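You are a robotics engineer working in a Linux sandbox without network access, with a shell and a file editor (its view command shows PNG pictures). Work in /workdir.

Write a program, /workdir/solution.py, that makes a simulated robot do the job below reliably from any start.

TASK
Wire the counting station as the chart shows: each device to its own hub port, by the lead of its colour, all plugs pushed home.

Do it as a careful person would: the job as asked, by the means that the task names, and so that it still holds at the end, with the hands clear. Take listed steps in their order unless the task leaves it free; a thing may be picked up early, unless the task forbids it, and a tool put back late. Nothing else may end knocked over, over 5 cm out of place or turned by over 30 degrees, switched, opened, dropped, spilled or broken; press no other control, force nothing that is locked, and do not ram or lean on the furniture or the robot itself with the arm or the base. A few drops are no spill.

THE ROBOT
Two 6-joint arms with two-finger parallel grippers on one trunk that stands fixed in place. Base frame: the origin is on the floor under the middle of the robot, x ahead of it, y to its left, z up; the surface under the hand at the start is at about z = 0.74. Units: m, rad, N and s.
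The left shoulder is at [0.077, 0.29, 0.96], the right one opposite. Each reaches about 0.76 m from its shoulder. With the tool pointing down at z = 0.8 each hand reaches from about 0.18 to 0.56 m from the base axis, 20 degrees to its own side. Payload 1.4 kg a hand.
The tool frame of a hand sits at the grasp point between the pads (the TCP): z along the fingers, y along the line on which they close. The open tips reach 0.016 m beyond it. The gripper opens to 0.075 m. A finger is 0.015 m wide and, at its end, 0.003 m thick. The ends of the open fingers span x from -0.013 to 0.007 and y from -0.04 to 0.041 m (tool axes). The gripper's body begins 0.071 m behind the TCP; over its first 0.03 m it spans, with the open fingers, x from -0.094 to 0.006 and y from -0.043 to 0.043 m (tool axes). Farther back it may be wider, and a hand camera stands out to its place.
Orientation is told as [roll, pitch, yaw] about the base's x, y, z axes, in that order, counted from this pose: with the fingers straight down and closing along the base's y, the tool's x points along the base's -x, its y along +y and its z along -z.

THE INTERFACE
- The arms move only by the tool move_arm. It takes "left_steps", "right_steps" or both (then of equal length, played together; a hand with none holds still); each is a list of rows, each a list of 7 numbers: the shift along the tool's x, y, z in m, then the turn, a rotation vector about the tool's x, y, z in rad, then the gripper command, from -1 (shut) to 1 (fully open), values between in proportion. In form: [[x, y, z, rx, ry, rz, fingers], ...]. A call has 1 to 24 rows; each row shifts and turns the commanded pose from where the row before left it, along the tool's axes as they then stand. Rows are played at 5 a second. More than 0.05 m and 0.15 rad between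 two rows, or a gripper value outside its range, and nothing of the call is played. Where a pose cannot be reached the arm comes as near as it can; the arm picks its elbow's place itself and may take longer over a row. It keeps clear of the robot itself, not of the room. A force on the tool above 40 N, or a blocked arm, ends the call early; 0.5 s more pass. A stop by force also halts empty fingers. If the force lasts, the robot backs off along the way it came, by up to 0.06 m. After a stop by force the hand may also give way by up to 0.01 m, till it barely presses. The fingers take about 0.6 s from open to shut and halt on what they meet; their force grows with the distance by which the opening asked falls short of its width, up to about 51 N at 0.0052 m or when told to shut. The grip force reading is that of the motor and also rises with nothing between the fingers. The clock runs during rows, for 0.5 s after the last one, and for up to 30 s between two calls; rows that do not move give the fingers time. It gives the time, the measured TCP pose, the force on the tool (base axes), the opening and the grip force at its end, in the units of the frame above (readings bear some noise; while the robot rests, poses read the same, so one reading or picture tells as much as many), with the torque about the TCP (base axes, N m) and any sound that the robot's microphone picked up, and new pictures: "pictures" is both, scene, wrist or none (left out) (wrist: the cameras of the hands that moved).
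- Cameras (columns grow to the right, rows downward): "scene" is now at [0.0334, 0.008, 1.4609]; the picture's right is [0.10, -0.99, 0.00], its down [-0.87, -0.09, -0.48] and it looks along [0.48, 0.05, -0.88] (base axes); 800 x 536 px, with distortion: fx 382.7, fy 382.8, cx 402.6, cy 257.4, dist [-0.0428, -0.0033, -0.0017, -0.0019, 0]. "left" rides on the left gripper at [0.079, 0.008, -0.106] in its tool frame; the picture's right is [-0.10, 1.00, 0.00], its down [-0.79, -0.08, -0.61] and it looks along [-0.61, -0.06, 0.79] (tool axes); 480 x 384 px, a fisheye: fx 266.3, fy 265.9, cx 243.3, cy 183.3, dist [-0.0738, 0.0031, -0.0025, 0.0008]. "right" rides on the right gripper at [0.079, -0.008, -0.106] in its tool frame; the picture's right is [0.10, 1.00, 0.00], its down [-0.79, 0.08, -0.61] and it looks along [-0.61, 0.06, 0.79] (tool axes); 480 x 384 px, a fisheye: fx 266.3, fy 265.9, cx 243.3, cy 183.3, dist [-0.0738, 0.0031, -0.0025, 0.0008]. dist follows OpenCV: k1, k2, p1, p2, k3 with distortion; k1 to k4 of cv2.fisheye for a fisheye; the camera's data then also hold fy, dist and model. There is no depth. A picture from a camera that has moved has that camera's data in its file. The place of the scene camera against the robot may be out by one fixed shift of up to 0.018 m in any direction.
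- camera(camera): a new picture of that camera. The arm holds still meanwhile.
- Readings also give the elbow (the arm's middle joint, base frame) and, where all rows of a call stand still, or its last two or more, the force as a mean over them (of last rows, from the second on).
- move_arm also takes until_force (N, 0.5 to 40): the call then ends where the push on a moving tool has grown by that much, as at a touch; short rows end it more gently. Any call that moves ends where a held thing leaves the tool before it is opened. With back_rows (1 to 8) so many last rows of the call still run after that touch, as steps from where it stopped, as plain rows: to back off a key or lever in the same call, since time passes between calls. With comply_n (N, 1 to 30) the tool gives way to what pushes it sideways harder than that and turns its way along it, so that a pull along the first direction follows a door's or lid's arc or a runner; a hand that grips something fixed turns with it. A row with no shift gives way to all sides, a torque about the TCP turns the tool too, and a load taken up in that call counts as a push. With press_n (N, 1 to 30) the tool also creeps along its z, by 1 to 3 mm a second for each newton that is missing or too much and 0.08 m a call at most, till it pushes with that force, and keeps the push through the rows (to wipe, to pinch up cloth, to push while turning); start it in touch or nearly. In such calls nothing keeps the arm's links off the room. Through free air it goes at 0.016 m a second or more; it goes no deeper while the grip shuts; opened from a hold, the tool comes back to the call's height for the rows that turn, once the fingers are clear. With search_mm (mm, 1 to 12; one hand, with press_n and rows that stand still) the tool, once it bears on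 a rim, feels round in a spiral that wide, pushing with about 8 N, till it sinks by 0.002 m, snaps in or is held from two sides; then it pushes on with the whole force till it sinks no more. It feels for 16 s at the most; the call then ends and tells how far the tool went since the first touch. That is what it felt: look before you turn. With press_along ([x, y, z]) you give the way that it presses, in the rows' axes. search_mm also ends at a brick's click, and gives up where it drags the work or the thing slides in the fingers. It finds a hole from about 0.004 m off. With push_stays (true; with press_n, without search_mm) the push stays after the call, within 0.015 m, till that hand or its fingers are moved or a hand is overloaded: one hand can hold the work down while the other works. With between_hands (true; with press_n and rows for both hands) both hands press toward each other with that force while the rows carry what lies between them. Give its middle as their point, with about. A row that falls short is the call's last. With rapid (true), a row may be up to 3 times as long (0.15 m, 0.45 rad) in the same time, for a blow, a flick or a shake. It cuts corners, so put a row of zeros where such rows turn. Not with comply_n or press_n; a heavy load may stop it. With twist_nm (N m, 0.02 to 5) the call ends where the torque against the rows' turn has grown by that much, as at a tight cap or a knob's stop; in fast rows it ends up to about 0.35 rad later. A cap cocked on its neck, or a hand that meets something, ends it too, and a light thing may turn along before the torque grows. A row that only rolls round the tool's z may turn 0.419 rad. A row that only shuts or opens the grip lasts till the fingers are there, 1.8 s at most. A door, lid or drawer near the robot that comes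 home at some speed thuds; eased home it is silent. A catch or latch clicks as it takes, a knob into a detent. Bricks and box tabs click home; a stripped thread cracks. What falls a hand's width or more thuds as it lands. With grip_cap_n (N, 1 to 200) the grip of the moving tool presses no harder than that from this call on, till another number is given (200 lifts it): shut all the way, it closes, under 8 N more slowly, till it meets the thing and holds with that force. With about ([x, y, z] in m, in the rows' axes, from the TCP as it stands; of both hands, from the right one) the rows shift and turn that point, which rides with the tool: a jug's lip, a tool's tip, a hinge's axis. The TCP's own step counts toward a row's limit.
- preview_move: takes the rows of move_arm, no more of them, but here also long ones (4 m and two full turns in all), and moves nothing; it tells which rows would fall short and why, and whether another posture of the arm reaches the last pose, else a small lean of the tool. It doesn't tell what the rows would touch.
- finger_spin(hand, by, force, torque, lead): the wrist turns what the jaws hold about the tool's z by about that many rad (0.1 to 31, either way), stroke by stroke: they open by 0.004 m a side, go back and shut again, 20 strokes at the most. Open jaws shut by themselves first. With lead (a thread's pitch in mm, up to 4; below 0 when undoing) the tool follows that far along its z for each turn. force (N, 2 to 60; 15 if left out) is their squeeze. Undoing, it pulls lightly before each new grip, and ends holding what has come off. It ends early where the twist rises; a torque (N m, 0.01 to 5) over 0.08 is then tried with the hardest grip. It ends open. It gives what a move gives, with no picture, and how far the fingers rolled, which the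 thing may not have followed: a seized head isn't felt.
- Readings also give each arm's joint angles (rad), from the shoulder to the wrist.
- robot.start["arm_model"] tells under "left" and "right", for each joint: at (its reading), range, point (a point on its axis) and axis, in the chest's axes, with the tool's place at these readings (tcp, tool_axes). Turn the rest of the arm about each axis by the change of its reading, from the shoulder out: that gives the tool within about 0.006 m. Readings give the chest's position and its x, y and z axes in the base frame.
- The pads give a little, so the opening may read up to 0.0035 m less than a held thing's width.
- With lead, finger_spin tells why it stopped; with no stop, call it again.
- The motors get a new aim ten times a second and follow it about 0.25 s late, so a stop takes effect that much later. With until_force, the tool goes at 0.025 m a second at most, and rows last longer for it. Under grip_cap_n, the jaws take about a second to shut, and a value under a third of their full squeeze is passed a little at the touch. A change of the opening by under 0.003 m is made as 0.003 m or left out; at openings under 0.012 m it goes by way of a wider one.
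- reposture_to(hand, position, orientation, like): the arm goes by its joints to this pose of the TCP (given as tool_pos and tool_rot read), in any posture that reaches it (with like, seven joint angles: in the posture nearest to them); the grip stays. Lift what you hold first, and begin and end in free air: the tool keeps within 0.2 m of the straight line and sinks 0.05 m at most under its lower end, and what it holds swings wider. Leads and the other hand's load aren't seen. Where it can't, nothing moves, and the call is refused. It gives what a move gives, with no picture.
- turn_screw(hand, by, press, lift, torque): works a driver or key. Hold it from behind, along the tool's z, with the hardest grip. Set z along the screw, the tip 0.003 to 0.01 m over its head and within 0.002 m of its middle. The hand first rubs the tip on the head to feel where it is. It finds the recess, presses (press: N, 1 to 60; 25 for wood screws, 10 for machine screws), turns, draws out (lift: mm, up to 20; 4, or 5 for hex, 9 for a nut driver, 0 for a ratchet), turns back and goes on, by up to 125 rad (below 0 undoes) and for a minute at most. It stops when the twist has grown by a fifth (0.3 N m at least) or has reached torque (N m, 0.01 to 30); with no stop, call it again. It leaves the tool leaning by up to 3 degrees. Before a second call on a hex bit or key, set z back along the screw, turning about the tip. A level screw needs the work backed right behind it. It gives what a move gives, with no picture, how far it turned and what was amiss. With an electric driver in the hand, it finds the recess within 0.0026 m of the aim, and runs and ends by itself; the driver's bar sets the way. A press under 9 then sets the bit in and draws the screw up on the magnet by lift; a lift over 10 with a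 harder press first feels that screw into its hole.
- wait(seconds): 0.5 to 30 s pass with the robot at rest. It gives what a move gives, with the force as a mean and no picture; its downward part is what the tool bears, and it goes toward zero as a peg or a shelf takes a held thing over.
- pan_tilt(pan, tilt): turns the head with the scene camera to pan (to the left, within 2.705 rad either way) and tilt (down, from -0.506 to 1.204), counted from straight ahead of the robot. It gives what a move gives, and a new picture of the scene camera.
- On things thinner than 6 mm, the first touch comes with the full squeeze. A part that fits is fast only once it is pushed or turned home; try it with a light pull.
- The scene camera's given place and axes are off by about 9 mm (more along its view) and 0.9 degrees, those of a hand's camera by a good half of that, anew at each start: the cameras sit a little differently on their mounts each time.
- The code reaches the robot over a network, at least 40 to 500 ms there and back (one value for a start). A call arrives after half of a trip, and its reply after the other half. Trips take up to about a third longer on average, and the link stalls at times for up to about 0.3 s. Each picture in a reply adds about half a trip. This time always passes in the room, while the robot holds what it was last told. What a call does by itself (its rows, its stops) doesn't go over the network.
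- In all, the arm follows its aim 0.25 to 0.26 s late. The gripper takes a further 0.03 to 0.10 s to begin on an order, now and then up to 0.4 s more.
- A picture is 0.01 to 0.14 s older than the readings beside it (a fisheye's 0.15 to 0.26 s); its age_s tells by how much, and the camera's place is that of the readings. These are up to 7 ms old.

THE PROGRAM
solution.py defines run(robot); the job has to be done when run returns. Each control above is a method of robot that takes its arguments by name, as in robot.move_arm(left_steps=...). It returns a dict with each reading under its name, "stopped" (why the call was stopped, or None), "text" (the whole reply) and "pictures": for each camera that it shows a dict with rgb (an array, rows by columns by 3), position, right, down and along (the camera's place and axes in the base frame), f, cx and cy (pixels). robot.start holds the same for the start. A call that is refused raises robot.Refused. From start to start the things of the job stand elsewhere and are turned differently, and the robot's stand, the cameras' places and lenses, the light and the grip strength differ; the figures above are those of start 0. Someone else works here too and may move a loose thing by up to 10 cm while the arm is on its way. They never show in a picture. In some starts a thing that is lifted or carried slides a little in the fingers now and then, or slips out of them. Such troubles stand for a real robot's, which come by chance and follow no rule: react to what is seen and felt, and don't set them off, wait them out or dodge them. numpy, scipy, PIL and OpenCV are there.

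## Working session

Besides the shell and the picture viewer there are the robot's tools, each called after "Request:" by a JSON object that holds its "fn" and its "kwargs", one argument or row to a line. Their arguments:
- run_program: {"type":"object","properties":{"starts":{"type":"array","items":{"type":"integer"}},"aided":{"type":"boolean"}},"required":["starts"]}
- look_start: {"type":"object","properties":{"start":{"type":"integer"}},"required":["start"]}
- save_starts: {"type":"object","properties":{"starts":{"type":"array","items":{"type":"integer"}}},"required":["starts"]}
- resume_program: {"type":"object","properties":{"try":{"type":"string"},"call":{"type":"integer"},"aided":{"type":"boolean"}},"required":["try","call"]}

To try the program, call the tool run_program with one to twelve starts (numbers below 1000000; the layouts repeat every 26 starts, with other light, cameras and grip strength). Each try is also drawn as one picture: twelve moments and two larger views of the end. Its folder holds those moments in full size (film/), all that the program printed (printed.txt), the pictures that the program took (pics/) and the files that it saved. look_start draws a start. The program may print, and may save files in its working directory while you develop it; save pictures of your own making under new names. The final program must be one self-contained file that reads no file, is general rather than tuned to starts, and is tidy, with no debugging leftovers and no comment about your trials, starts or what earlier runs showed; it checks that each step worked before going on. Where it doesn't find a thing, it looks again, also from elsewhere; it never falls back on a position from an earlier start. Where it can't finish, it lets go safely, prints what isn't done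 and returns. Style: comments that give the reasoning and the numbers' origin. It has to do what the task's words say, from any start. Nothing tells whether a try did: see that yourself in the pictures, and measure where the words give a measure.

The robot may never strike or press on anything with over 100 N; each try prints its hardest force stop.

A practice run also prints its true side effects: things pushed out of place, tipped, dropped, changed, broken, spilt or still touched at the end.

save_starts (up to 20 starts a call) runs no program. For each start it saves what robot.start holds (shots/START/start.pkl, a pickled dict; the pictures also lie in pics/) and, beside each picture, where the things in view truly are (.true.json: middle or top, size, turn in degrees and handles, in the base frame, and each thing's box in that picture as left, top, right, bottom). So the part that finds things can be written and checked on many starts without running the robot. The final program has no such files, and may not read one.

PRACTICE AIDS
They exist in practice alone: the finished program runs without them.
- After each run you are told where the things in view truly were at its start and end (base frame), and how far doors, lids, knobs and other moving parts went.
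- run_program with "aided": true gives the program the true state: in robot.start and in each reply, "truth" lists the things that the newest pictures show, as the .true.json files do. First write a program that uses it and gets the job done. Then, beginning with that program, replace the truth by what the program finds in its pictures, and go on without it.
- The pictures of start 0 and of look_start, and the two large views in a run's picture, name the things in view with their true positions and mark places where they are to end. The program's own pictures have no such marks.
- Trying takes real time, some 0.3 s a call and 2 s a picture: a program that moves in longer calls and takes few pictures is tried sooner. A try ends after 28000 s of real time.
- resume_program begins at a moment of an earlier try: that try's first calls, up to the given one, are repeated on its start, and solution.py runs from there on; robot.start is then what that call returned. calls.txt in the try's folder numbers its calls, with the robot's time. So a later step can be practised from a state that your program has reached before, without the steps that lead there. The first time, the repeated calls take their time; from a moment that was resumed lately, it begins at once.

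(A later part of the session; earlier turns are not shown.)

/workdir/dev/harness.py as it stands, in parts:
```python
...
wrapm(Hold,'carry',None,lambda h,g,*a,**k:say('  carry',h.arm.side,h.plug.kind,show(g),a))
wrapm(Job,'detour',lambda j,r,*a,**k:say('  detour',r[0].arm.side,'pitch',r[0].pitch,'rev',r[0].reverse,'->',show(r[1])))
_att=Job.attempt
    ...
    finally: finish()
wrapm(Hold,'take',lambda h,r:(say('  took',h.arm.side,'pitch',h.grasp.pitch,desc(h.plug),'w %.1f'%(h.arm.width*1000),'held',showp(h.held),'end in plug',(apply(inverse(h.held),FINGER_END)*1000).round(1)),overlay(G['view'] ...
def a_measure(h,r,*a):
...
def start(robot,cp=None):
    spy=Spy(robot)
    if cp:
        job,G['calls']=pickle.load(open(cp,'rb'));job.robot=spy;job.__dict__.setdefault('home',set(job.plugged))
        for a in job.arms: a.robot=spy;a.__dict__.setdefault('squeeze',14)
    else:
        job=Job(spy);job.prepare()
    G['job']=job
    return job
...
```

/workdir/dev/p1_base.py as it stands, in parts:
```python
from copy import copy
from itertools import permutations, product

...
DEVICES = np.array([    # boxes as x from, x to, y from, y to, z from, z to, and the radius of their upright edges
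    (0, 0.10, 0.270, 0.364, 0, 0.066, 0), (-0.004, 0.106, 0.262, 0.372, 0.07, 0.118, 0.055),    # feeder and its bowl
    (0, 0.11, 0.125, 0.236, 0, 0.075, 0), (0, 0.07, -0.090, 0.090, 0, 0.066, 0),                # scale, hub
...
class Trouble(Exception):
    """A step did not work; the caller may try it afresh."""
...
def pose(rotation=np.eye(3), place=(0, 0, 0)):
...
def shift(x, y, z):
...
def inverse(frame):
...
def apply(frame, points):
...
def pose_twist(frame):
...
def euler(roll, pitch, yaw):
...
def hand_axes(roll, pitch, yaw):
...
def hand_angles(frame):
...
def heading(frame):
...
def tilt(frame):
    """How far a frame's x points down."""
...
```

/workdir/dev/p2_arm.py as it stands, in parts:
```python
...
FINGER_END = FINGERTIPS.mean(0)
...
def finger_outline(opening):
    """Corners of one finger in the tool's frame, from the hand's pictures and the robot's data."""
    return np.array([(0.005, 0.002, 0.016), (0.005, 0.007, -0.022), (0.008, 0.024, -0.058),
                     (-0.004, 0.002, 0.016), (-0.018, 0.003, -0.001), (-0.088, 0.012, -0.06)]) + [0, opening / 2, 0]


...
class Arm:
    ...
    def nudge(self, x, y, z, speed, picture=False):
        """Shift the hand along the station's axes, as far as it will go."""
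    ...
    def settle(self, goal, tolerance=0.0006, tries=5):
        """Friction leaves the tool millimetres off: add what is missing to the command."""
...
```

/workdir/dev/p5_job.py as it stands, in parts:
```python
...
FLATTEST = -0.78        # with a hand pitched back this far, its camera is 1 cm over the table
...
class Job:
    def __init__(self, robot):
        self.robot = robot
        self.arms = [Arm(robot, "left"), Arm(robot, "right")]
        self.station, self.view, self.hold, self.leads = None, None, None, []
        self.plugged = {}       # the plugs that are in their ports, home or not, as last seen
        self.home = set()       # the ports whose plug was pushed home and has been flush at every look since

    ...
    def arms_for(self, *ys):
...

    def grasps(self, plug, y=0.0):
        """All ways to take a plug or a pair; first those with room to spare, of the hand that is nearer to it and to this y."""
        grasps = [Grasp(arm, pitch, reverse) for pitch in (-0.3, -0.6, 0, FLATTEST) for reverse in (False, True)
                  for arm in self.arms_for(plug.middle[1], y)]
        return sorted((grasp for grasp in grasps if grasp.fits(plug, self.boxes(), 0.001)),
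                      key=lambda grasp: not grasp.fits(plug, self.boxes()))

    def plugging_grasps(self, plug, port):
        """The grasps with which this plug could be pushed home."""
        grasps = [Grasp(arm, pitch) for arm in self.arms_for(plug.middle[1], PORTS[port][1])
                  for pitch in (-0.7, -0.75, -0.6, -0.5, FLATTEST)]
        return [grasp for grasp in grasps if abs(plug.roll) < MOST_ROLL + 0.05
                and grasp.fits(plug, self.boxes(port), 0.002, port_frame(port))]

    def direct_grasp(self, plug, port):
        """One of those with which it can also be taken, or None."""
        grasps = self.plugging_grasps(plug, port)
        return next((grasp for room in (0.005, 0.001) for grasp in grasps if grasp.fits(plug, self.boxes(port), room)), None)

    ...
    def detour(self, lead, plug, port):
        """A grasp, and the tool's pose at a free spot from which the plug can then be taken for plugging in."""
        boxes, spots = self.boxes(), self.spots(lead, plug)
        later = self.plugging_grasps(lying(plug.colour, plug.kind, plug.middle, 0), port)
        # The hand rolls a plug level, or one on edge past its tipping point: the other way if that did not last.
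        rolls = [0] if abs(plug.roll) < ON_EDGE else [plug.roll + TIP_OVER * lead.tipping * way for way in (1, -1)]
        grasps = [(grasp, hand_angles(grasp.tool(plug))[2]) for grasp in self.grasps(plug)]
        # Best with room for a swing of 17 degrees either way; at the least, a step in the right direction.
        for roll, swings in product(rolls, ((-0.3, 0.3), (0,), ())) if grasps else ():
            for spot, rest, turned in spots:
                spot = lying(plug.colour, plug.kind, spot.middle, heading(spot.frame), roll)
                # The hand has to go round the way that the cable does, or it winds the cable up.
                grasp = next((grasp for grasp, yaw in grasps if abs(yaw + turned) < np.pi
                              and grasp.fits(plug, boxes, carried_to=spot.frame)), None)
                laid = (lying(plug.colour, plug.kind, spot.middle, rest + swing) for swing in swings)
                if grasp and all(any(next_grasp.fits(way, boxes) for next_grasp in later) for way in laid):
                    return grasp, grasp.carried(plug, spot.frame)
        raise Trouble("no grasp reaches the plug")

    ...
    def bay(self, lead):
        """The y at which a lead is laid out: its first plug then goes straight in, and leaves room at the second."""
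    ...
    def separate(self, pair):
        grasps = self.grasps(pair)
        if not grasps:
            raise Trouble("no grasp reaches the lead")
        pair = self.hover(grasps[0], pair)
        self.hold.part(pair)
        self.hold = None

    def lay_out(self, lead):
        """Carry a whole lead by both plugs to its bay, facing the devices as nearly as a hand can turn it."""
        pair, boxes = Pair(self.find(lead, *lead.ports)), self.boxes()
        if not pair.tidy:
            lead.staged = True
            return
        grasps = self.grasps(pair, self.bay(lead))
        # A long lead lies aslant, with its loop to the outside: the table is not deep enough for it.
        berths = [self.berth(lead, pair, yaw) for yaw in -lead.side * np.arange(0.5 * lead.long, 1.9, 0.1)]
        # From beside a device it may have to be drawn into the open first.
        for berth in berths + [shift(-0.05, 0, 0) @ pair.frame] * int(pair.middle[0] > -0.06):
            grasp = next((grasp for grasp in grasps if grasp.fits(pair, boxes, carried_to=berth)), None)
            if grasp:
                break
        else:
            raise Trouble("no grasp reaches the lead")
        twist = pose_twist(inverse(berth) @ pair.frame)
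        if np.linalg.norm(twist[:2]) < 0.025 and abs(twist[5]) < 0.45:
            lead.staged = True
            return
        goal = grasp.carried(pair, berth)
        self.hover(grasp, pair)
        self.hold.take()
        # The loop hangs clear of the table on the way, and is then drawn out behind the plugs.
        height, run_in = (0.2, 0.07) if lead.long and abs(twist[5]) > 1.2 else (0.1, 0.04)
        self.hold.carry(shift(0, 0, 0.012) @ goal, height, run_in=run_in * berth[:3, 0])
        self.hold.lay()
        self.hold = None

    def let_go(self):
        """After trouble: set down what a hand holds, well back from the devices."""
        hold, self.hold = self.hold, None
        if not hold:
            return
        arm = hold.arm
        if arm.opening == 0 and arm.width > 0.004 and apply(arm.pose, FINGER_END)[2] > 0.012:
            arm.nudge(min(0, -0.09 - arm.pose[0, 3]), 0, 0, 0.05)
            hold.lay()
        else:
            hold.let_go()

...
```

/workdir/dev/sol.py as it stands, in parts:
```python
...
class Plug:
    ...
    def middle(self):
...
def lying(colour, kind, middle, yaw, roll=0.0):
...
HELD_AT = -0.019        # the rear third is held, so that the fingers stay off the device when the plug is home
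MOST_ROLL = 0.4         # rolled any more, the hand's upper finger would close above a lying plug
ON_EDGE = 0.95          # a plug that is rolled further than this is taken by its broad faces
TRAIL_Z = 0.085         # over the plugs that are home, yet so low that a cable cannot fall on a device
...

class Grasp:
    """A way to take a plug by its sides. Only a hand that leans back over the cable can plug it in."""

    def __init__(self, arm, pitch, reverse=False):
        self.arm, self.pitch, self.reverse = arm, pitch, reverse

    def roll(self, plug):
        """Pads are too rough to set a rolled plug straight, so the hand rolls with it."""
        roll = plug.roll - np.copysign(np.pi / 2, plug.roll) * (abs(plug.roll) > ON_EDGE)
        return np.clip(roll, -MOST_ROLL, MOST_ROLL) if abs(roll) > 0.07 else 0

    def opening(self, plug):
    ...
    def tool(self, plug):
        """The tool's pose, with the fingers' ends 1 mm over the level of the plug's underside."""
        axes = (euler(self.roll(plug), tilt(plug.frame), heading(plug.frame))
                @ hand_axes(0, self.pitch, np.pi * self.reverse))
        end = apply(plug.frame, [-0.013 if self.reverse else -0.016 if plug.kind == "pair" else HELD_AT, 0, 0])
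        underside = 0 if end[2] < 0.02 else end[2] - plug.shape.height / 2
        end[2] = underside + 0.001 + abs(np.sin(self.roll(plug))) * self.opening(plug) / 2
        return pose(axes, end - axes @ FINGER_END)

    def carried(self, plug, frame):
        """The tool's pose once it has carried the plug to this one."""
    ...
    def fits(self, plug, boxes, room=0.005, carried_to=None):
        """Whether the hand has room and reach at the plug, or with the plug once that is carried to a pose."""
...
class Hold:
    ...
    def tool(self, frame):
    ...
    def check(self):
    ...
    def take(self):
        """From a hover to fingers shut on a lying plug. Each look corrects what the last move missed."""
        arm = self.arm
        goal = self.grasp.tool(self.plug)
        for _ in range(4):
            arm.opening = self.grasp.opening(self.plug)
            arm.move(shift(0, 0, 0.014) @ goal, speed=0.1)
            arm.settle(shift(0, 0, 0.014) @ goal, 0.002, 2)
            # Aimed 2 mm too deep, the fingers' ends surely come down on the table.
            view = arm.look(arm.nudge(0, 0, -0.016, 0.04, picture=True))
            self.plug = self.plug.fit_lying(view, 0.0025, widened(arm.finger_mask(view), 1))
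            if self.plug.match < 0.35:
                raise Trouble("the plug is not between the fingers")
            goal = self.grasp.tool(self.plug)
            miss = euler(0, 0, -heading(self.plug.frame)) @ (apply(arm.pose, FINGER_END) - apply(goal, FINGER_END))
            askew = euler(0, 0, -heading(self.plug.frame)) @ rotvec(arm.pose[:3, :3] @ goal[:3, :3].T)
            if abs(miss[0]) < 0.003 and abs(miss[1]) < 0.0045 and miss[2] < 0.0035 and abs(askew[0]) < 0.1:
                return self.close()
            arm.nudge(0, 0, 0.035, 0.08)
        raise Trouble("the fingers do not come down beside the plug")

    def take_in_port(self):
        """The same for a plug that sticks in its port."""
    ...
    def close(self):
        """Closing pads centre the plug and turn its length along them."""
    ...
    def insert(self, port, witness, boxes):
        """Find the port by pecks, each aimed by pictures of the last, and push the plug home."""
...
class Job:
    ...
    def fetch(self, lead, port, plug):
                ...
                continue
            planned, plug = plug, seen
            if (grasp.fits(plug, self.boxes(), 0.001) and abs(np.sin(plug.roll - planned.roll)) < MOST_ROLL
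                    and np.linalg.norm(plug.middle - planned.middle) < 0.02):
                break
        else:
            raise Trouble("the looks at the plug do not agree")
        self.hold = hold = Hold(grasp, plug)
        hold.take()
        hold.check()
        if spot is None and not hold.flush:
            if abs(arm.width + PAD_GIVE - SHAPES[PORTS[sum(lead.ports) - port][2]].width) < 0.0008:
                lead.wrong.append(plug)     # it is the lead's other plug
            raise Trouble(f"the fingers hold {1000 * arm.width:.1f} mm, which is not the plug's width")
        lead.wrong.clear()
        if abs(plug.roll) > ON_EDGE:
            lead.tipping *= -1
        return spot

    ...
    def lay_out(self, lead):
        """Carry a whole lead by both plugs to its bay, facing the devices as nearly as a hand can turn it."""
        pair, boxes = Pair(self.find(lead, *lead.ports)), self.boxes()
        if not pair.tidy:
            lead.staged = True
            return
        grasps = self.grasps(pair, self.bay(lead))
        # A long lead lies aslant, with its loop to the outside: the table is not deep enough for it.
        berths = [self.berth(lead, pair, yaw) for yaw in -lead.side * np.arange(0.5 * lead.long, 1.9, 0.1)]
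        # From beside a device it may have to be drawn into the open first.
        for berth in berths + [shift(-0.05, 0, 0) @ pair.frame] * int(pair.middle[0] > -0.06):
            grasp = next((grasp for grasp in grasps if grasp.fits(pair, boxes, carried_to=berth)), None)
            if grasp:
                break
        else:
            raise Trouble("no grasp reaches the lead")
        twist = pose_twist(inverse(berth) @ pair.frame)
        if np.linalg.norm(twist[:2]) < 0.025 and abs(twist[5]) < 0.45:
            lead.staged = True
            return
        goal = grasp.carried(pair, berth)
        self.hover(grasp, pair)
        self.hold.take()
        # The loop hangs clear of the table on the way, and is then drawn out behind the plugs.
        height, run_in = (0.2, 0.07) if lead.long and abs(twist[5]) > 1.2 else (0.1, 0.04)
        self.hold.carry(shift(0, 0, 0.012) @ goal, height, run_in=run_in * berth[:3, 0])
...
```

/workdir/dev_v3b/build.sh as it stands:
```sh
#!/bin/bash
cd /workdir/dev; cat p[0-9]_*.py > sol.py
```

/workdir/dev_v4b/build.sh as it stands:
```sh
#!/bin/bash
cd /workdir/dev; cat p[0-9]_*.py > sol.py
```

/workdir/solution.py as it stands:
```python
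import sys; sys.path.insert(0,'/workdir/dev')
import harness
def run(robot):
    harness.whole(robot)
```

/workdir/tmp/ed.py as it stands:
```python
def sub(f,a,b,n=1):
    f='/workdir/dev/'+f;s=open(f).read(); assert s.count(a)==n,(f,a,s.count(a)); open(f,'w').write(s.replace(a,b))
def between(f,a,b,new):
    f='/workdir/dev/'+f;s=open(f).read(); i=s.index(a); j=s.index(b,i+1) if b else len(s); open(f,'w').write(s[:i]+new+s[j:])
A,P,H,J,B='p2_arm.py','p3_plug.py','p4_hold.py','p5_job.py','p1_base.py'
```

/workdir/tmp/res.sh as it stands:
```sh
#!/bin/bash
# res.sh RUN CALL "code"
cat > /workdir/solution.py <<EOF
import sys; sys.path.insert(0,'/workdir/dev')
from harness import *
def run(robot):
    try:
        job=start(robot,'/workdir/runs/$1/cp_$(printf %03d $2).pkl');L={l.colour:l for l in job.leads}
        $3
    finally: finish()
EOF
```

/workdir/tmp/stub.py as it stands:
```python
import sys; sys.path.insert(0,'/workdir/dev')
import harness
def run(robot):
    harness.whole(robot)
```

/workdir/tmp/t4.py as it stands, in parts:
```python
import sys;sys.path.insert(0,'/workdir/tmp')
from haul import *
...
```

```bash
cd /workdir; cp -r dev dev_bak_0845; cat > tmp/e1.py <<'EOF'
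import sys; sys.path.insert(0,'/workdir/tmp')
from ed import *
sub(A,"(0.005, 0.007, -0.022), (0.008, 0.024, -0.058),","(0.005, 0.013, -0.022), (0.008, 0.025, -0.058),")
sub(A,"(-0.088, 0.012, -0.06)])","(-0.088, 0.025, -0.06)])")
sub(B,"(-0.004, 0.106, 0.262, 0.372, 0.07, 0.118, 0.055),    # feeder and its bowl","(-0.004, 0.106, 0.262, 0.372, 0, 0.118, 0.055),       # feeder and its bowl")
sub(B,"from copy import copy\n","from collections import namedtuple\nfrom copy import copy\n")
between(H,"class Grasp:","    def roll(self, plug):",'''class Grasp(namedtuple("Grasp", "arm pitch reverse lean", defaults=(False, 0))):
    """A way to take a plug by its sides. Only a hand that is pitched back over the cable can plug it in.

    A hand that leans to a side (+1 or -1) gets past a device; one finger then ends higher, but still beside the plug.
    """

''')
between(H,"        axes = (euler(self.roll(plug), tilt","        return pose(axes, end - axes @ FINGER_END)",'''        roll = self.roll(plug) + self.lean * LEAN_STEP / self.opening(plug)
        axes = euler(roll, tilt(plug.frame), heading(plug.frame)) @ hand_axes(0, self.pitch, np.pi * self.reverse)
        end = apply(plug.frame, [-0.010 if self.reverse else -0.016 if plug.kind == "pair" else HELD_AT, 0, 0])
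        underside = 0 if end[2] < 0.02 else end[2] - plug.shape.height / 2
        end[2] = underside + 0.001 + abs(np.sin(roll)) * self.opening(plug) / 2
''')
sub(H,"ON_EDGE = 0.95 ","LEAN_STEP = 0.006       # so much higher may one finger end than the other: under the thinnest plug's 7.8 mm\nON_EDGE = 0.95 ")
sub(H,'''            arm.settle(shift(0, 0, 0.014) @ goal, 0.002, 2)
            # Aimed''','''            arm.settle(shift(0, 0, 0.014) @ goal, 0.002, 2)
            if arm.pose[2, 3] - goal[2, 3] > 0.02:
                raise Trouble("something holds the hand up")
            # Aimed''')
sub(H,'''                return self.close()
            arm.nudge(0, 0, 0.035, 0.08)
''','''                return self.close()
            if miss[2] > 0.012:     # higher than a finger that has landed on a plug
                break
            arm.nudge(0, 0, 0.035, 0.08)
''')
between(J,"    def grasps(self, plug, y=0.0):","    def plugging_grasps",'''    def grasps(self, plug, y=0.0):
        """The ways to take a plug or a pair, class by class: upright with room to spare first, those that failed last."""
        arms, boxes = self.arms_for(plug.middle[1], y), self.boxes()
        for failed, (room, leans) in product((False, True), ((0.005, [0]), (0.005, [1, -1]), (0.001, [0, 1, -1]))):
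            grasps = [Grasp(arm, pitch, reverse, lean)
                      for lean, pitch, reverse, arm in product(leans, (-0.3, -0.6, 0, FLATTEST), (False, True), arms)]
            grasps = [grasp for grasp in grasps
                      if ((plug.colour, grasp) in self.failed) == failed and grasp.fits(plug, boxes, room)]
            if grasps:
                yield grasps

''')
sub(J,'''        grasps = self.plugging_grasps(plug, port)
        return next(''','''        grasps = [grasp for grasp in self.plugging_grasps(plug, port) if (plug.colour, grasp) not in self.failed]
        return next(''')
between(J,"        grasps = [(grasp, hand_angles(grasp.tool(plug))[2]) for grasp in self.grasps(plug)]","        raise Trouble(\"no grasp reaches the plug\")",'''        for grasps in self.grasps(plug):
            yaws = [hand_angles(grasp.tool(plug))[2] for grasp in grasps]
            # Best with room for a swing of 17 degrees either way; at the least, a step in the right direction.
            for roll, swings, (spot, rest, turned) in product(rolls, ((-0.3, 0.3), (0,), ()), spots):
                spot = lying(plug.colour, plug.kind, spot.middle, heading(spot.frame), roll)
                # The hand has to go round the way that the cable does, or it winds the cable up.
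                grasp = next((grasp for grasp, yaw in zip(grasps, yaws) if abs(yaw + turned) < np.pi
                              and grasp.fits(plug, boxes, carried_to=spot.frame)), None)
                laid = (lying(plug.colour, plug.kind, spot.middle, rest + swing) for swing in swings)
                if grasp and all(any(next_grasp.fits(way, boxes) for next_grasp in later) for way in laid):
                    return grasp, grasp.carried(plug, spot.frame)
''')
sub(J,'''        grasps = self.grasps(pair)
        if not grasps:''','''        grasps = next(self.grasps(pair), None)
        if not grasps:''')
between(J,"        grasps = self.grasps(pair, self.bay(lead))\n","        twist = pose_twist(inverse(berth)",'''        # A long lead lies aslant, with its loop to the outside: the table is not deep enough for it.
        berths = [self.berth(lead, pair, yaw) for yaw in -lead.side * np.arange(0.5 * lead.long, 1.9, 0.1)]
        if pair.middle[0] > -0.06:      # from beside a device it may have to be drawn into the open first
            berths.append(shift(-0.05, 0, 0) @ pair.frame)
        berth, grasp = next(((berth, grasp) for grasps in self.grasps(pair, self.bay(lead)) for berth in berths
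                             for grasp in grasps if grasp.fits(pair, boxes, carried_to=berth)), (None, None))
        if not grasp:
            raise Trouble("no grasp reaches the lead")
''')
sub(J,'''        arm = hold.arm
        if arm.opening == 0 and''','''        arm = hold.arm
        if hold.held is None:
            self.failed.add((hold.plug.colour, hold.grasp))
        if arm.opening == 0 and''')
sub(J,"        self.home = set()  ","        self.failed = set()     # grasps that did not close on a lead since it was last moved, by its colour\n        self.home = set()  ")
EOF
python3 tmp/e1.py; grep -n "failed" dev/p5_job.py; cat tmp/t4.py
```

```text
41:        self.failed = set()     # grasps that did not close on a lead since it was last moved, by its colour
174:        """The ways to take a plug or a pair, class by class: upright with room to spare first, those that failed last."""
176:        for failed, (room, leans) in product((False, True), ((0.005, [0]), (0.005, [1, -1]), (0.001, [0, 1, -1]))):
180:                      if ((plug.colour, grasp) in self.failed) == failed and grasp.fits(plug, boxes, room)]
193:        grasps = [grasp for grasp in self.plugging_grasps(plug, port) if (plug.colour, grasp) not in self.failed]
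411:            self.failed.add((hold.plug.colour, hold.grasp))
import sys;sys.path.insert(0,'/workdir/tmp')
from haul import *
import sol
job=load('034_start31',20)
rng=np.random.default_rng(0)
base0=[a.base.copy() for a in job.arms]
class Stop(Exception): pass
def hover(g,p): raise Stop(g)
job.hover=hover
L={l.colour:l for l in job.leads}
for l in job.leads: l.cells=np.zeros((0,2))
for dx,dy in ((0,0),(0.07,0),(0,-0.05),(0,0.05),(-0.04,0)):
  for a,b in zip(job.arms,base0): a.base=shift(-dx,-dy,0)@b
  for col,sg,kind in (('green',1,'barrel'),('yellow',-1,'slim')):
    n=0;bad=[];t0=time.time()
    while n<40:
        x,y,h=rng.uniform(-0.15,0.04),sg*rng.uniform(0.3,0.47),np.pi+rng.uniform(-0.62,0.62)
        R=euler(0,0,h);c=np.array([x,y,0])
        P=[lying(col,'flat',c+0.024*R[:,1],h),lying(col,kind,c-0.024*R[:,1],h)]
        pts=np.concatenate([apply(p.frame,np.r_[p.shape.body,p.shape.stub,[[-0.07,0,0]]]) for p in P])
        if box_gaps(pts,DEVICES).min()<0.004: continue
        n+=1
        job.find=lambda *a:P
        try: job.lay_out(L[col])
        except Stop as e: continue
        except Trouble as e: bad.append('(%.0f,%.0f,%.0f gap %.0f n%d)'%(x*1e3,y*1e3,np.degrees(h),1e3*box_gaps(pts,DEVICES).min(),len(job.grasps(Pair(P)))))
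    print(dx,dy,col,len(bad),*bad,'%.1fs'%(time.time()-t0))
```

```bash
cd /workdir; cat > tmp/e2.py <<'EOF'
import sys; sys.path.insert(0,'/workdir/tmp')
from ed import *
sub(J,"# grasps that did not close on a lead since it was last moved, by its colour","# the grasps that have failed since the last one that held")
sub(J,"if ((plug.colour, grasp) in self.failed) == failed and grasp.fits(plug, boxes, room)]","if (grasp in self.failed) == failed and grasp.fits(plug, boxes, room)]")
sub(J,"            grasps = [grasp for grasp in grasps\n                      if (grasp in","            grasps = [grasp for grasp in grasps if (grasp in")
sub(J,"if (plug.colour, grasp) not in self.failed]","if grasp not in self.failed]")
sub(J,"self.failed.add((hold.plug.colour, hold.grasp))","self.failed.add(hold.grasp)")
sub(J,"        hold.take()\n        hold.check()\n","        hold.take()\n        self.failed.clear()\n        hold.check()\n")
sub(J,"        self.hold.take()\n","        self.hold.take()\n        self.failed.clear()\n")
EOF
python3 tmp/e2.py; bash dev/build.sh
sed -i "s/job.__dict__.setdefault('home',set(job.plugged))/job.__dict__.setdefault('failed',set())/" dev/harness.py
sed -i "s/'pitch',h.grasp.pitch,desc/'pitch',h.grasp[1:],desc/; s/'rev',r\[0\].reverse,/'rev',r[0].reverse,'lean',r[0].lean,/" dev/harness.py
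cat tmp/haul.py; sed -i "s/len(job.grasps(Pair(P)))/len(list(job.grasps(Pair(P))))/; s/^job.hover=hover/job.hover=hover;job.failed=set()/" tmp/t4.py; timeout 550 python3 tmp/t4.py
```

```text
import sys;sys.path.insert(0,'/workdir/tmp');import os;os.chdir('/workdir/tmp')
from views import *
from harness import *
def load(run,call):
    d='/workdir/runs/'+run
    job,_=pickle.load(open(d+'/cp_%03d.pkl'%call,'rb'));job.__dict__.setdefault('home',set(job.plugged))
    v=View(job.view.lens);v.pose=job.view.pose;job.view=v
    return job
def draw(job,paths,pts=()):
    im=topview(job.view,'');im=cv2.resize(im,None,fx=2,fy=2,interpolation=cv2.INTER_CUBIC)
    f=lambda p:(int((0.58-p[1])/0.00075),int((0.14-p[0])/0.00075))
    for l in job.leads:
        for c in l.cells: cv2.circle(im,f(c),1,(0,0,0),-1)
    for path in paths:
        for c in path: cv2.circle(im,f(c),3,(255,0,255),-1)
    for c in pts: cv2.circle(im,f(c),6,(0,255,255),2)
    return im
if __name__=='__main__':
    T=[]
    for a in sys.argv[1:]:
        run,call,col,port=a.split(',');port=int(port)
        job=load(run,int(call));lead=[l for l in job.leads if l.colour==col][0]
        P={**job.loose_plugs(lead,job.view),**job.plugged}
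        paths=[job.cable_of(lead,P[p]) for p in lead.ports if P[p]];pts=[]
        try: g,c,m=job.haul(lead,port);pts=[c.middle,c.middle+m[:3,3]]
        except Trouble as e: print(e)
        T.append(draw(job,paths,pts))
    cv2.imwrite('/workdir/tmp/a.png',np.vstack(T))
0 0 green 1 (36,417,191 gap 14 n0) 2.5s
0 0 yellow 0 3.8s
0.07 0 green 0 2.6s
0.07 0 yellow 0 3.5s
0 -0.05 green 1 (32,422,209 gap 17 n0) 2.9s
0 -0.05 yellow 1 (17,-386,171 gap 13 n0) 2.9s
0 0.05 green 0 2.7s
0 0.05 yellow 0 4.3s
-0.04 0 green 0 2.9s
-0.04 0 yellow 0 3.5s
```

```bash
cd /workdir; bash tmp/res.sh 035_start57 303 "G['limit']=303+140; job.stage(L['green']); job.wire(L['green']); job.clear_hands(); job.report()"; cat solution.py
```

```text
import sys; sys.path.insert(0,'/workdir/dev')
from harness import *
def run(robot):
    try:
        job=start(robot,'/workdir/runs/035_start57/cp_303.pkl');L={l.colour:l for l in job.leads}
        G['limit']=303+140; job.stage(L['green']); job.wire(L['green']); job.clear_hands(); job.report()
    finally: finish()
```

Request:
{"fn": "resume_program", "kwargs": {
  "try": "035_start57",
  "call": 303
}}

```text
start 57: the program ran to its end; ended at 772 s after 98 calls; force stops 0; side effects: none; picture: runs/039_start57/film.png
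truly, at the start (base frame, m): green lead middle [0.59, 0.441, 0.742]; green flat plug middle [0.457, 0.399, 0.745], turned 98.0 degrees; green barrel plug middle [0.45, 0.447, 0.745], turned 98.0 degrees; blue lead middle [0.348, -0.149, 0.742]; blue flat plug middle [0.296, -0.069, 0.745], turned 19.0 degrees; blue jack plug middle [0.341, -0.051, 0.745], turned 19.0 degrees; red lead middle [0.395, 0.203, 0.742]; red flat plug middle [0.374, 0.114, 0.745], turned 151.0 degrees; red square plug middle [0.331, 0.135, 0.746], turned 151.0 degrees; yellow lead middle [0.43, -0.342, 0.742]; yellow flat plug middle [0.309, -0.336, 0.745], turned 97.0 degrees; yellow slim plug middle [0.305, -0.288, 0.744], turned 97.0 degrees; wiring chart middle [0.723, 0.114, 0.873], turned -98.0 degrees
truly, at the end (base frame, m): green lead middle [0.352, 0.179, 0.758]; green flat plug middle [0.446, 0.032, 0.776], turned -90.0 degrees; green barrel plug middle [0.445, 0.325, 0.776], turned -90.0 degrees; blue lead middle [0.37, 0.134, 0.76]; blue flat plug middle [0.446, 0.076, 0.776], turned -90.0 degrees; blue jack plug middle [0.448, 0.19, 0.776], turned -90.0 degrees; red lead middle [0.361, -0.106, 0.76]; red flat plug middle [0.446, -0.056, 0.776], turned -90.0 degrees; red square plug middle [0.448, -0.155, 0.776], turned -90.0 degrees; yellow lead middle [0.337, -0.138, 0.757]; yellow flat plug middle [0.446, -0.012, 0.775], turned -90.0 degrees; yellow slim plug middle [0.444, -0.28, 0.776], turned -89.0 degrees; blank block middle [0.378, -0.591, 0.75], turned -13.0 degrees; letter f block middle [0.376, -0.649, 0.752], turned -78.0 degrees; figure five block middle [0.436, -0.591, 0.752], turned -84.0 degrees; letter r block middle [0.439, -0.644, 0.752], turned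 -76.0 degrees
```

```bash
cd /workdir; cut -c1-200 runs/039_start57/log.txt | grep -v "tip " | head -80
```

```text
 304     0 SURVEY home [1, 2, 4, 5, 6, 7]
 304     0   sees radi green flat(  -3, 393,-171) s458 f0.74 m0.83 green barrel(  -8, 441,-173) s331 f0.74 m0.85
 305   589   hover green flat(  -6, 393,-172) s0 f0.00 m0.92 tilt 0 off [-2.5 -0.  -0.9] marks 52
 305   589   hover green barrel( -13, 440,-172) s0 f0.00 m0.92 tilt -0 off [-5.2 -0.7 -0.8] marks 52
 305   589   pair green pair(  -9, 415,-172) s0 f0.00 m0.92 w 62.0 gap 34.4 True
 309   600   took left pitch (-0.78, True, 1) green pair(  -9, 415,-172) s0 f0.00 m0.69 w 27.0 held [10.3  0.   7.4] [175.5  44.5   0. ] end in plug [-9.8  0.2 -2.4]
 309   600   carry left pair [-93.5 339.5  30.8] [ -6.4 -44.5 104.3] (0.2,)
 315   614   part green flat( -88, 354, -80) s0 f0.00 m0.00 green barrel(-103, 351, -80) s0 f0.00 m0.00 gap 2.0
 326   629 SURVEY home [1, 2, 4, 5, 6, 7]
 326   629   sees radi green flat( -76, 346, -89) s470 f0.72 m0.89 green barrel(-109, 334, -75) s321 f0.70 m0.81
 327   634   hover green flat( -76, 348, -89) s0 f0.00 m0.94 tilt 1 off [-0.3  1.8  1.1] marks 70
 327   634   hover green barrel(-109, 333, -76) s0 f0.00 m0.90 tilt -1 off [-0.  -0.9 -0.2] marks 70
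 327   634   pair green pair( -91, 341, -82) s0 f0.00 m0.90 w 48.4 gap 20.6 True
 331   645   took left pitch (-0.6, False, 0) green pair( -91, 339, -82) s0 f0.00 m0.72 w 27.3 held [-12.4   0.   23.2] [179.8 -34.5 180. ] end in plug [-18.5   0.   -3.9]
 331   645   carry left pair [-77.6 354.5  29. ] [  0.  -34.4 -28.6] (0.1,)
 336   654   part green flat( -71, 360, -28) s0 f0.00 m0.73 green barrel( -72, 344, -26) s0 f0.00 m0.88 gap 0.5
 347   667 SURVEY home [1, 2, 4, 5, 6, 7]
 347   667   sees radi green flat( -44, 380, -22) s525 f0.78 m0.87 green barrel( -62, 333, -22) s359 f0.77 m0.85
 348   667 SURVEY home [1, 2, 4, 5, 6, 7]
 348   667   sees radi green flat( -44, 381, -23) s509 f0.75 m0.87 green barrel( -61, 333, -22) s358 f0.78 m0.80
 349   675   hover green barrel( -63, 334, -20) s0 f0.00 m0.90 tilt -1 off [-1.   0.6 -0.6] marks 203
 354   682   took left pitch (-0.7, False, 0) green barrel( -62, 333, -21) s0 f0.00 m0.63 w 9.9 held [-11.    0.   24.6] [180.  -42.4 180. ] end in plug [-17.7   0.   -4.5]
 354   682   carry left barrel [-51.8 317.2  44.7] [  0.  -42.4   0. ] (0.048, False)
 363   698     push barrel 12
 365   701     push barrel 19
 366   707    ! move_arm None snap []
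 372   718   inspect 0 x -2.4 m0.96 marks 188
 375   721 SURVEY home [0, 1, 2, 4, 5, 6, 7]
 375   721   sees radi green flat( -43, 382, -24) s530 f0.79 m0.89
 376   726   hover green flat( -46, 383, -24) s0 f0.00 m0.93 tilt 1 off [-2.6  1.5 -0.2] marks 135
 381   733   took left pitch (-0.7, False, 0) green flat( -44, 382, -24) s0 f0.00 m0.60 w 15.6 held [-12.5   0.   26.2] [180.  -38.5 180. ] end in plug [-20.   0.  -3.]
 381   733   carry left flat [-53.1  22.   46.7] [  0.  -38.5   0. ] (0.085, True)
 390   750     push flat 12
 392   753     push flat 19
 393   758    ! move_arm None snap []
 399   768   inspect 3 x 0.3 m0.94 marks 296
All eight plugs are home.
 401   772 END home [0, 1, 2, 3, 4, 5, 6, 7] cpu 14 MB 181
```

```bash
cd /workdir; cp tmp/stub.py solution.py
```

```text
(no output)
```

Request:
{"fn": "run_program", "kwargs": {
  "starts": [13,14,18,19,22,25]
}}

```text
start 13: the program ran to its end; ended at 792 s after 399 calls; force stops 0; side effects: none; picture: runs/040_start13/film.png
truly, at the start (base frame, m): green lead middle [0.511, 0.481, 0.742]; green flat plug middle [0.373, 0.457, 0.745], turned 90.0 degrees; green barrel plug middle [0.373, 0.505, 0.745], turned 90.0 degrees; blue lead middle [0.404, -0.143, 0.742]; blue flat plug middle [0.352, -0.063, 0.745], turned 19.0 degrees; blue jack plug middle [0.396, -0.045, 0.745], turned 19.0 degrees; red lead middle [0.295, 0.13, 0.742]; red flat plug middle [0.356, 0.062, 0.745], turned -154.0 degrees; red square plug middle [0.314, 0.039, 0.746], turned -154.0 degrees; yellow lead middle [0.441, -0.343, 0.742]; yellow flat plug middle [0.325, -0.311, 0.745], turned 84.0 degrees; yellow slim plug middle [0.331, -0.263, 0.744], turned 84.0 degrees
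truly, at the end (base frame, m): green lead middle [0.352, 0.179, 0.757]; green flat plug middle [0.446, 0.032, 0.775], turned -90.0 degrees; green barrel plug middle [0.446, 0.325, 0.775], turned -90.0 degrees; blue lead middle [0.37, 0.134, 0.76]; blue flat plug middle [0.446, 0.076, 0.776], turned -90.0 degrees; blue jack plug middle [0.448, 0.19, 0.776], turned -90.0 degrees; red lead middle [0.361, -0.105, 0.76]; red flat plug middle [0.446, -0.056, 0.776], turned -90.0 degrees; red square plug middle [0.448, -0.155, 0.776], turned -90.0 degrees; yellow lead middle [0.337, -0.137, 0.756]; yellow flat plug middle [0.446, -0.012, 0.775], turned -90.0 degrees; yellow slim plug middle [0.445, -0.28, 0.776], turned -90.0 degrees; blank block middle [0.378, -0.591, 0.75], turned -13.0 degrees; letter f block middle [0.376, -0.649, 0.752], turned -78.0 degrees; figure five block middle [0.436, -0.591, 0.752], turned -84.0 degrees; letter r block middle [0.439, -0.644, 0.752], turned -76.0 degrees

start 14: the program ran to its end; ended at 987 s after 502 calls; force stops 3, the hardest at 56 N; side effects: none; picture: runs/040_start14/film.png
truly, at the start (base frame, m): green lead middle [0.545, 0.47, 0.742]; green flat plug middle [0.406, 0.454, 0.745], turned 87.0 degrees; green barrel plug middle [0.408, 0.502, 0.745], turned 87.0 degrees; blue lead middle [0.321, -0.07, 0.742]; blue flat plug middle [0.305, 0.024, 0.745], turned -5.0 degrees; blue jack plug middle [0.353, 0.023, 0.745], turned -5.0 degrees; red lead middle [0.405, 0.224, 0.742]; red flat plug middle [0.379, 0.136, 0.745], turned 148.0 degrees; red square plug middle [0.338, 0.16, 0.746], turned 148.0 degrees; yellow lead middle [0.51, -0.446, 0.742]; yellow flat plug middle [0.381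, -0.479, 0.745], turned 94.0 degrees; yellow slim plug middle [0.379, -0.431, 0.744], turned 94.0 degrees
truly, at the end (base frame, m): green lead middle [0.353, 0.179, 0.757]; green flat plug middle [0.446, 0.032, 0.776], turned -90.0 degrees; green barrel plug middle [0.446, 0.325, 0.776], turned -90.0 degrees; blue lead middle [0.37, 0.134, 0.76]; blue flat plug middle [0.446, 0.076, 0.776], turned -90.0 degrees; blue jack plug middle [0.448, 0.19, 0.776], turned -90.0 degrees; red lead middle [0.36, -0.105, 0.762]; red flat plug middle [0.446, -0.056, 0.776], turned -90.0 degrees; red square plug middle [0.448, -0.155, 0.776], turned -90.0 degrees; yellow lead middle [0.334, -0.146, 0.756]; yellow flat plug middle [0.446, -0.012, 0.775], turned -90.0 degrees; yellow slim plug middle [0.444, -0.28, 0.776], turned -90.0 degrees; blank block middle [0.378, -0.591, 0.75], turned -13.0 degrees; letter f block middle [0.376, -0.649, 0.752], turned -78.0 degrees; figure five block middle [0.436, -0.591, 0.752], turned -84.0 degrees; letter r block middle [0.439, -0.644, 0.752], turned -76.0 degrees

start 18: the program ran to its end; ended at 1070 s after 470 calls; force stops 0; side effects: none; picture: runs/040_start18/film.png
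truly, at the start (base frame, m): green lead middle [0.583, 0.395, 0.742]; green flat plug middle [0.44, 0.407, 0.745], turned 57.0 degrees; green barrel plug middle [0.466, 0.448, 0.745], turned 57.0 degrees; blue lead middle [0.311, -0.156, 0.742]; blue flat plug middle [0.339, -0.066, 0.745], turned -31.0 degrees; blue jack plug middle [0.381, -0.088, 0.745], turned -31.0 degrees; red lead middle [0.433, 0.191, 0.742]; red flat plug middle [0.435, 0.096, 0.745], turned 155.0 degrees; red square plug middle [0.39, 0.114, 0.746], turned 155.0 degrees; yellow lead middle [0.436, -0.411, 0.742]; yellow flat plug middle [0.303, -0.418, 0.745], turned 83.0 degrees; yellow slim plug middle [0.31, -0.371, 0.744], turned 83.0 degrees
truly, at the end (base frame, m): green lead middle [0.355, 0.18, 0.758]; green flat plug middle [0.446, 0.032, 0.776], turned -90.0 degrees; green barrel plug middle [0.446, 0.325, 0.775], turned -90.0 degrees; blue lead middle [0.37, 0.134, 0.759]; blue flat plug middle [0.446, 0.076, 0.776], turned -90.0 degrees; blue jack plug middle [0.448, 0.19, 0.776], turned -90.0 degrees; red lead middle [0.362, -0.115, 0.76]; red flat plug middle [0.446, -0.056, 0.776], turned -90.0 degrees; red square plug middle [0.448, -0.155, 0.775], turned -90.0 degrees; yellow lead middle [0.335, -0.146, 0.756]; yellow flat plug middle [0.446, -0.012, 0.775], turned -90.0 degrees; yellow slim plug middle [0.445, -0.28, 0.776], turned -90.0 degrees; blank block middle [0.378, -0.591, 0.75], turned -13.0 degrees; letter f block middle [0.376, -0.649, 0.752], turned -78.0 degrees; figure five block middle [0.436, -0.591, 0.752], turned -84.0 degrees; letter r block middle [0.439, -0.644, 0.752], turned -76.0 degrees

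start 19: the program ran to its end; ended at 819 s after 398 calls; force stops 0; side effects: none; picture: runs/040_start19/film.png
truly, at the start (base frame, m): green lead middle [0.535, 0.474, 0.742]; green flat plug middle [0.427, 0.385, 0.745], turned 120.0 degrees; green barrel plug middle [0.403, 0.426, 0.745], turned 120.0 degrees; blue lead middle [0.428, -0.253, 0.742]; blue flat plug middle [0.38, -0.175, 0.745], turned 23.0 degrees; blue jack plug middle [0.423, -0.153, 0.745], turned 23.0 degrees; red lead middle [0.38, 0.229, 0.742]; red flat plug middle [0.397, 0.139, 0.745], turned 175.0 degrees; red square plug middle [0.349, 0.141, 0.746], turned 175.0 degrees; yellow lead middle [0.526, -0.371, 0.742]; yellow flat plug middle [0.401, -0.389, 0.745], turned 101.0 degrees; yellow slim plug middle [0.394, -0.342, 0.744], turned 100.0 degrees
truly, at the end (base frame, m): green lead middle [0.353, 0.179, 0.758]; green flat plug middle [0.446, 0.032, 0.776], turned -90.0 degrees; green barrel plug middle [0.446, 0.325, 0.776], turned -90.0 degrees; blue lead middle [0.371, 0.131, 0.76]; blue flat plug middle [0.446, 0.076, 0.776], turned -90.0 degrees; blue jack plug middle [0.448, 0.19, 0.776], turned -90.0 degrees; red lead middle [0.361, -0.105, 0.761]; red flat plug middle [0.446, -0.056, 0.776], turned -90.0 degrees; red square plug middle [0.448, -0.155, 0.776], turned -90.0 degrees; yellow lead middle [0.336, -0.139, 0.756]; yellow flat plug middle [0.446, -0.012, 0.776], turned -90.0 degrees; yellow slim plug middle [0.445, -0.28, 0.776], turned -90.0 degrees; blank block middle [0.378, -0.591, 0.75], turned -13.0 degrees; letter f block middle [0.376, -0.649, 0.752], turned -78.0 degrees; figure five block middle [0.436, -0.591,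 0.752], turned -84.0 degrees; letter r block middle [0.439, -0.644, 0.752], turned -76.0 degrees

start 22: the program ran to its end; ended at 698 s after 369 calls; force stops 0; side effects: none; picture: runs/040_start22/film.png
truly, at the start (base frame, m): green lead middle [0.627, 0.523, 0.742]; green flat plug middle [0.508, 0.449, 0.745], turned 112.0 degrees; green barrel plug middle [0.49, 0.494, 0.745], turned 112.0 degrees; blue lead middle [0.367, -0.113, 0.742]; blue flat plug middle [0.322, -0.029, 0.745], turned 14.0 degrees; blue jack plug middle [0.368, -0.015, 0.745], turned 14.0 degrees; red lead middle [0.326, 0.181, 0.742]; red flat plug middle [0.359, 0.095, 0.745], turned -174.0 degrees; red square plug middle [0.311, 0.088, 0.746], turned -174.0 degrees; yellow lead middle [0.427, -0.329, 0.742]; yellow flat plug middle [0.317, -0.302, 0.745], turned 95.0 degrees; yellow slim plug middle [0.314, -0.254, 0.744], turned 95.0 degrees
truly, at the end (base frame, m): green lead middle [0.353, 0.179, 0.757]; green flat plug middle [0.446, 0.032, 0.776], turned -90.0 degrees; green barrel plug middle [0.446, 0.325, 0.776], turned -90.0 degrees; blue lead middle [0.37, 0.134, 0.76]; blue flat plug middle [0.446, 0.076, 0.776], turned -90.0 degrees; blue jack plug middle [0.448, 0.19, 0.776], turned -90.0 degrees; red lead middle [0.361, -0.105, 0.76]; red flat plug middle [0.446, -0.056, 0.776], turned -90.0 degrees; red square plug middle [0.448, -0.155, 0.776], turned -90.0 degrees; yellow lead middle [0.339, -0.135, 0.755]; yellow flat plug middle [0.446, -0.012, 0.775], turned -90.0 degrees; yellow slim plug middle [0.445, -0.28, 0.775], turned -90.0 degrees; blank block middle [0.378, -0.591, 0.75], turned -13.0 degrees; letter f block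 middle [0.376, -0.649, 0.752], turned -78.0 degrees; figure five block middle [0.436, -0.591, 0.752], turned -84.0 degrees; letter r block middle [0.439, -0.644, 0.752], turned -76.0 degrees

start 25: the program ran to its end; ended at 698 s after 359 calls; force stops 0; side effects: none; picture: runs/040_start25/film.png
truly, at the start (base frame, m): green lead middle [0.453, 0.39, 0.742]; green flat plug middle [0.319, 0.34, 0.745], turned 80.0 degrees; green barrel plug middle [0.328, 0.388, 0.745], turned 80.0 degrees; blue lead middle [0.383, -0.239, 0.742]; blue flat plug middle [0.335, -0.157, 0.745], turned 16.0 degrees; blue jack plug middle [0.38, -0.141, 0.745], turned 16.0 degrees; red lead middle [0.388, 0.069, 0.742]; red flat plug middle [0.389, -0.023, 0.745], turned 165.0 degrees; red square plug middle [0.342, -0.012, 0.746], turned 165.0 degrees; yellow lead middle [0.463, -0.346, 0.744]; yellow flat plug middle [0.349, -0.34, 0.745], turned 104.0 degrees; yellow slim plug middle [0.338, -0.293, 0.744], turned 104.0 degrees
truly, at the end (base frame, m): green lead middle [0.355, 0.181, 0.758]; green flat plug middle [0.446, 0.032, 0.776], turned -90.0 degrees; green barrel plug middle [0.446, 0.325, 0.776], turned -90.0 degrees; blue lead middle [0.37, 0.134, 0.76]; blue flat plug middle [0.446, 0.076, 0.776], turned -90.0 degrees; blue jack plug middle [0.448, 0.19, 0.776], turned -90.0 degrees; red lead middle [0.361, -0.105, 0.759]; red flat plug middle [0.446, -0.056, 0.775], turned -90.0 degrees; red square plug middle [0.448, -0.155, 0.776], turned -90.0 degrees; yellow lead middle [0.34, -0.133, 0.757]; yellow flat plug middle [0.446, -0.012, 0.775], turned -90.0 degrees; yellow slim plug middle [0.445, -0.28, 0.775], turned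 -90.0 degrees; blank block middle [0.378, -0.591, 0.75], turned -13.0 degrees; letter f block middle [0.376, -0.649, 0.752], turned -78.0 degrees; figure five block middle [0.436, -0.591, 0.752], turned -84.0 degrees; letter r block middle [0.439, -0.644, 0.752], turned -76.0 degrees
```

```bash
cd /workdir; for s in 13 14 18 19 22 25; do echo == $s; grep -n "Setback\|force\|blocked\|reach\|Traceback\|END\|pop\|thud\|detour" runs/040_start$s/log.txt | cut -c1-220; done; python3 tmp/t7.py 040 | cut -c1-200
```

```text
== 13
69: 154   306    ! move_arm stopped in row 24 (right hand): the arm was blocked; the commanded pose is now the measured one snap []
190: 399   792 END home [0, 1, 2, 3, 4, 5, 6, 7] cpu 60 MB 197
== 14
53: 117   224    ! move_arm stopped in row 24 (right hand): the arm was blocked; the commanded pose is now the measured one snap []
132:Setback: the tip does not find the port
133: 287   556    ! move_arm stopped in row 1 (right hand): the force on the tool passed its limit at 44 N (the readings are from after the stop); the commanded pose is now the measured one None []
165:Setback: the tip does not find the port
166: 349   690    ! move_arm stopped in row 1 (right hand): the force on the tool passed its limit at 56 N (the readings are from after the stop); the commanded pose is now the measured one None []
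167: 350   691    ! move_arm stopped in row 2 (right hand): the force on the tool passed its limit at 47 N (the readings are from after the stop); the commanded pose is now the measured one None []
185: 385   762    ! move_arm stopped in row 24 (right hand): the arm was blocked; the commanded pose is now the measured one snap []
245: 502   987 END home [0, 1, 2, 3, 4, 5, 6, 7] cpu 68 MB 196
== 18
20:Setback: the fingers do not come down beside the plug
26:Setback: the fingers do not come down beside the plug
71: 188   406    ! move_arm stopped in row 24 (right hand): the arm was blocked; the commanded pose is now the measured one snap []
99: 244   535    ! move_arm stopped in row 24 (left hand): the arm was blocked; the commanded pose is now the measured one snap []
212: 470  1070 END home [0, 1, 2, 3, 4, 5, 6, 7] cpu 63 MB 196
== 19
61: 135   282    ! move_arm stopped in row 24 (right hand): the arm was blocked; the commanded pose is now the measured one snap []
89: 192   395    ! move_arm stopped in row 24 (left hand): the arm was blocked; the commanded pose is now the measured one snap []
188: 398   819 END home [0, 1, 2, 3, 4, 5, 6, 7] cpu 59 MB 195
== 22
81: 182   337    ! move_arm stopped in row 24 (left hand): the arm was blocked; the commanded pose is now the measured one snap []
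172: 369   698 END home [0, 1, 2, 3, 4, 5, 6, 7] cpu 54 MB 200
== 25
53: 114   222    ! move_arm stopped in row 24 (right hand): the arm was blocked; the commanded pose is now the measured one snap []
173: 359   698 END home [0, 1, 2, 3, 4, 5, 6, 7] cpu 56 MB 197
runs/040_start13/log.txt
runs/040_start14/log.txt
runs/040_start18/log.txt
runs/040_start19/log.txt
runs/040_start22/log.txt
runs/040_start25/log.txt
```

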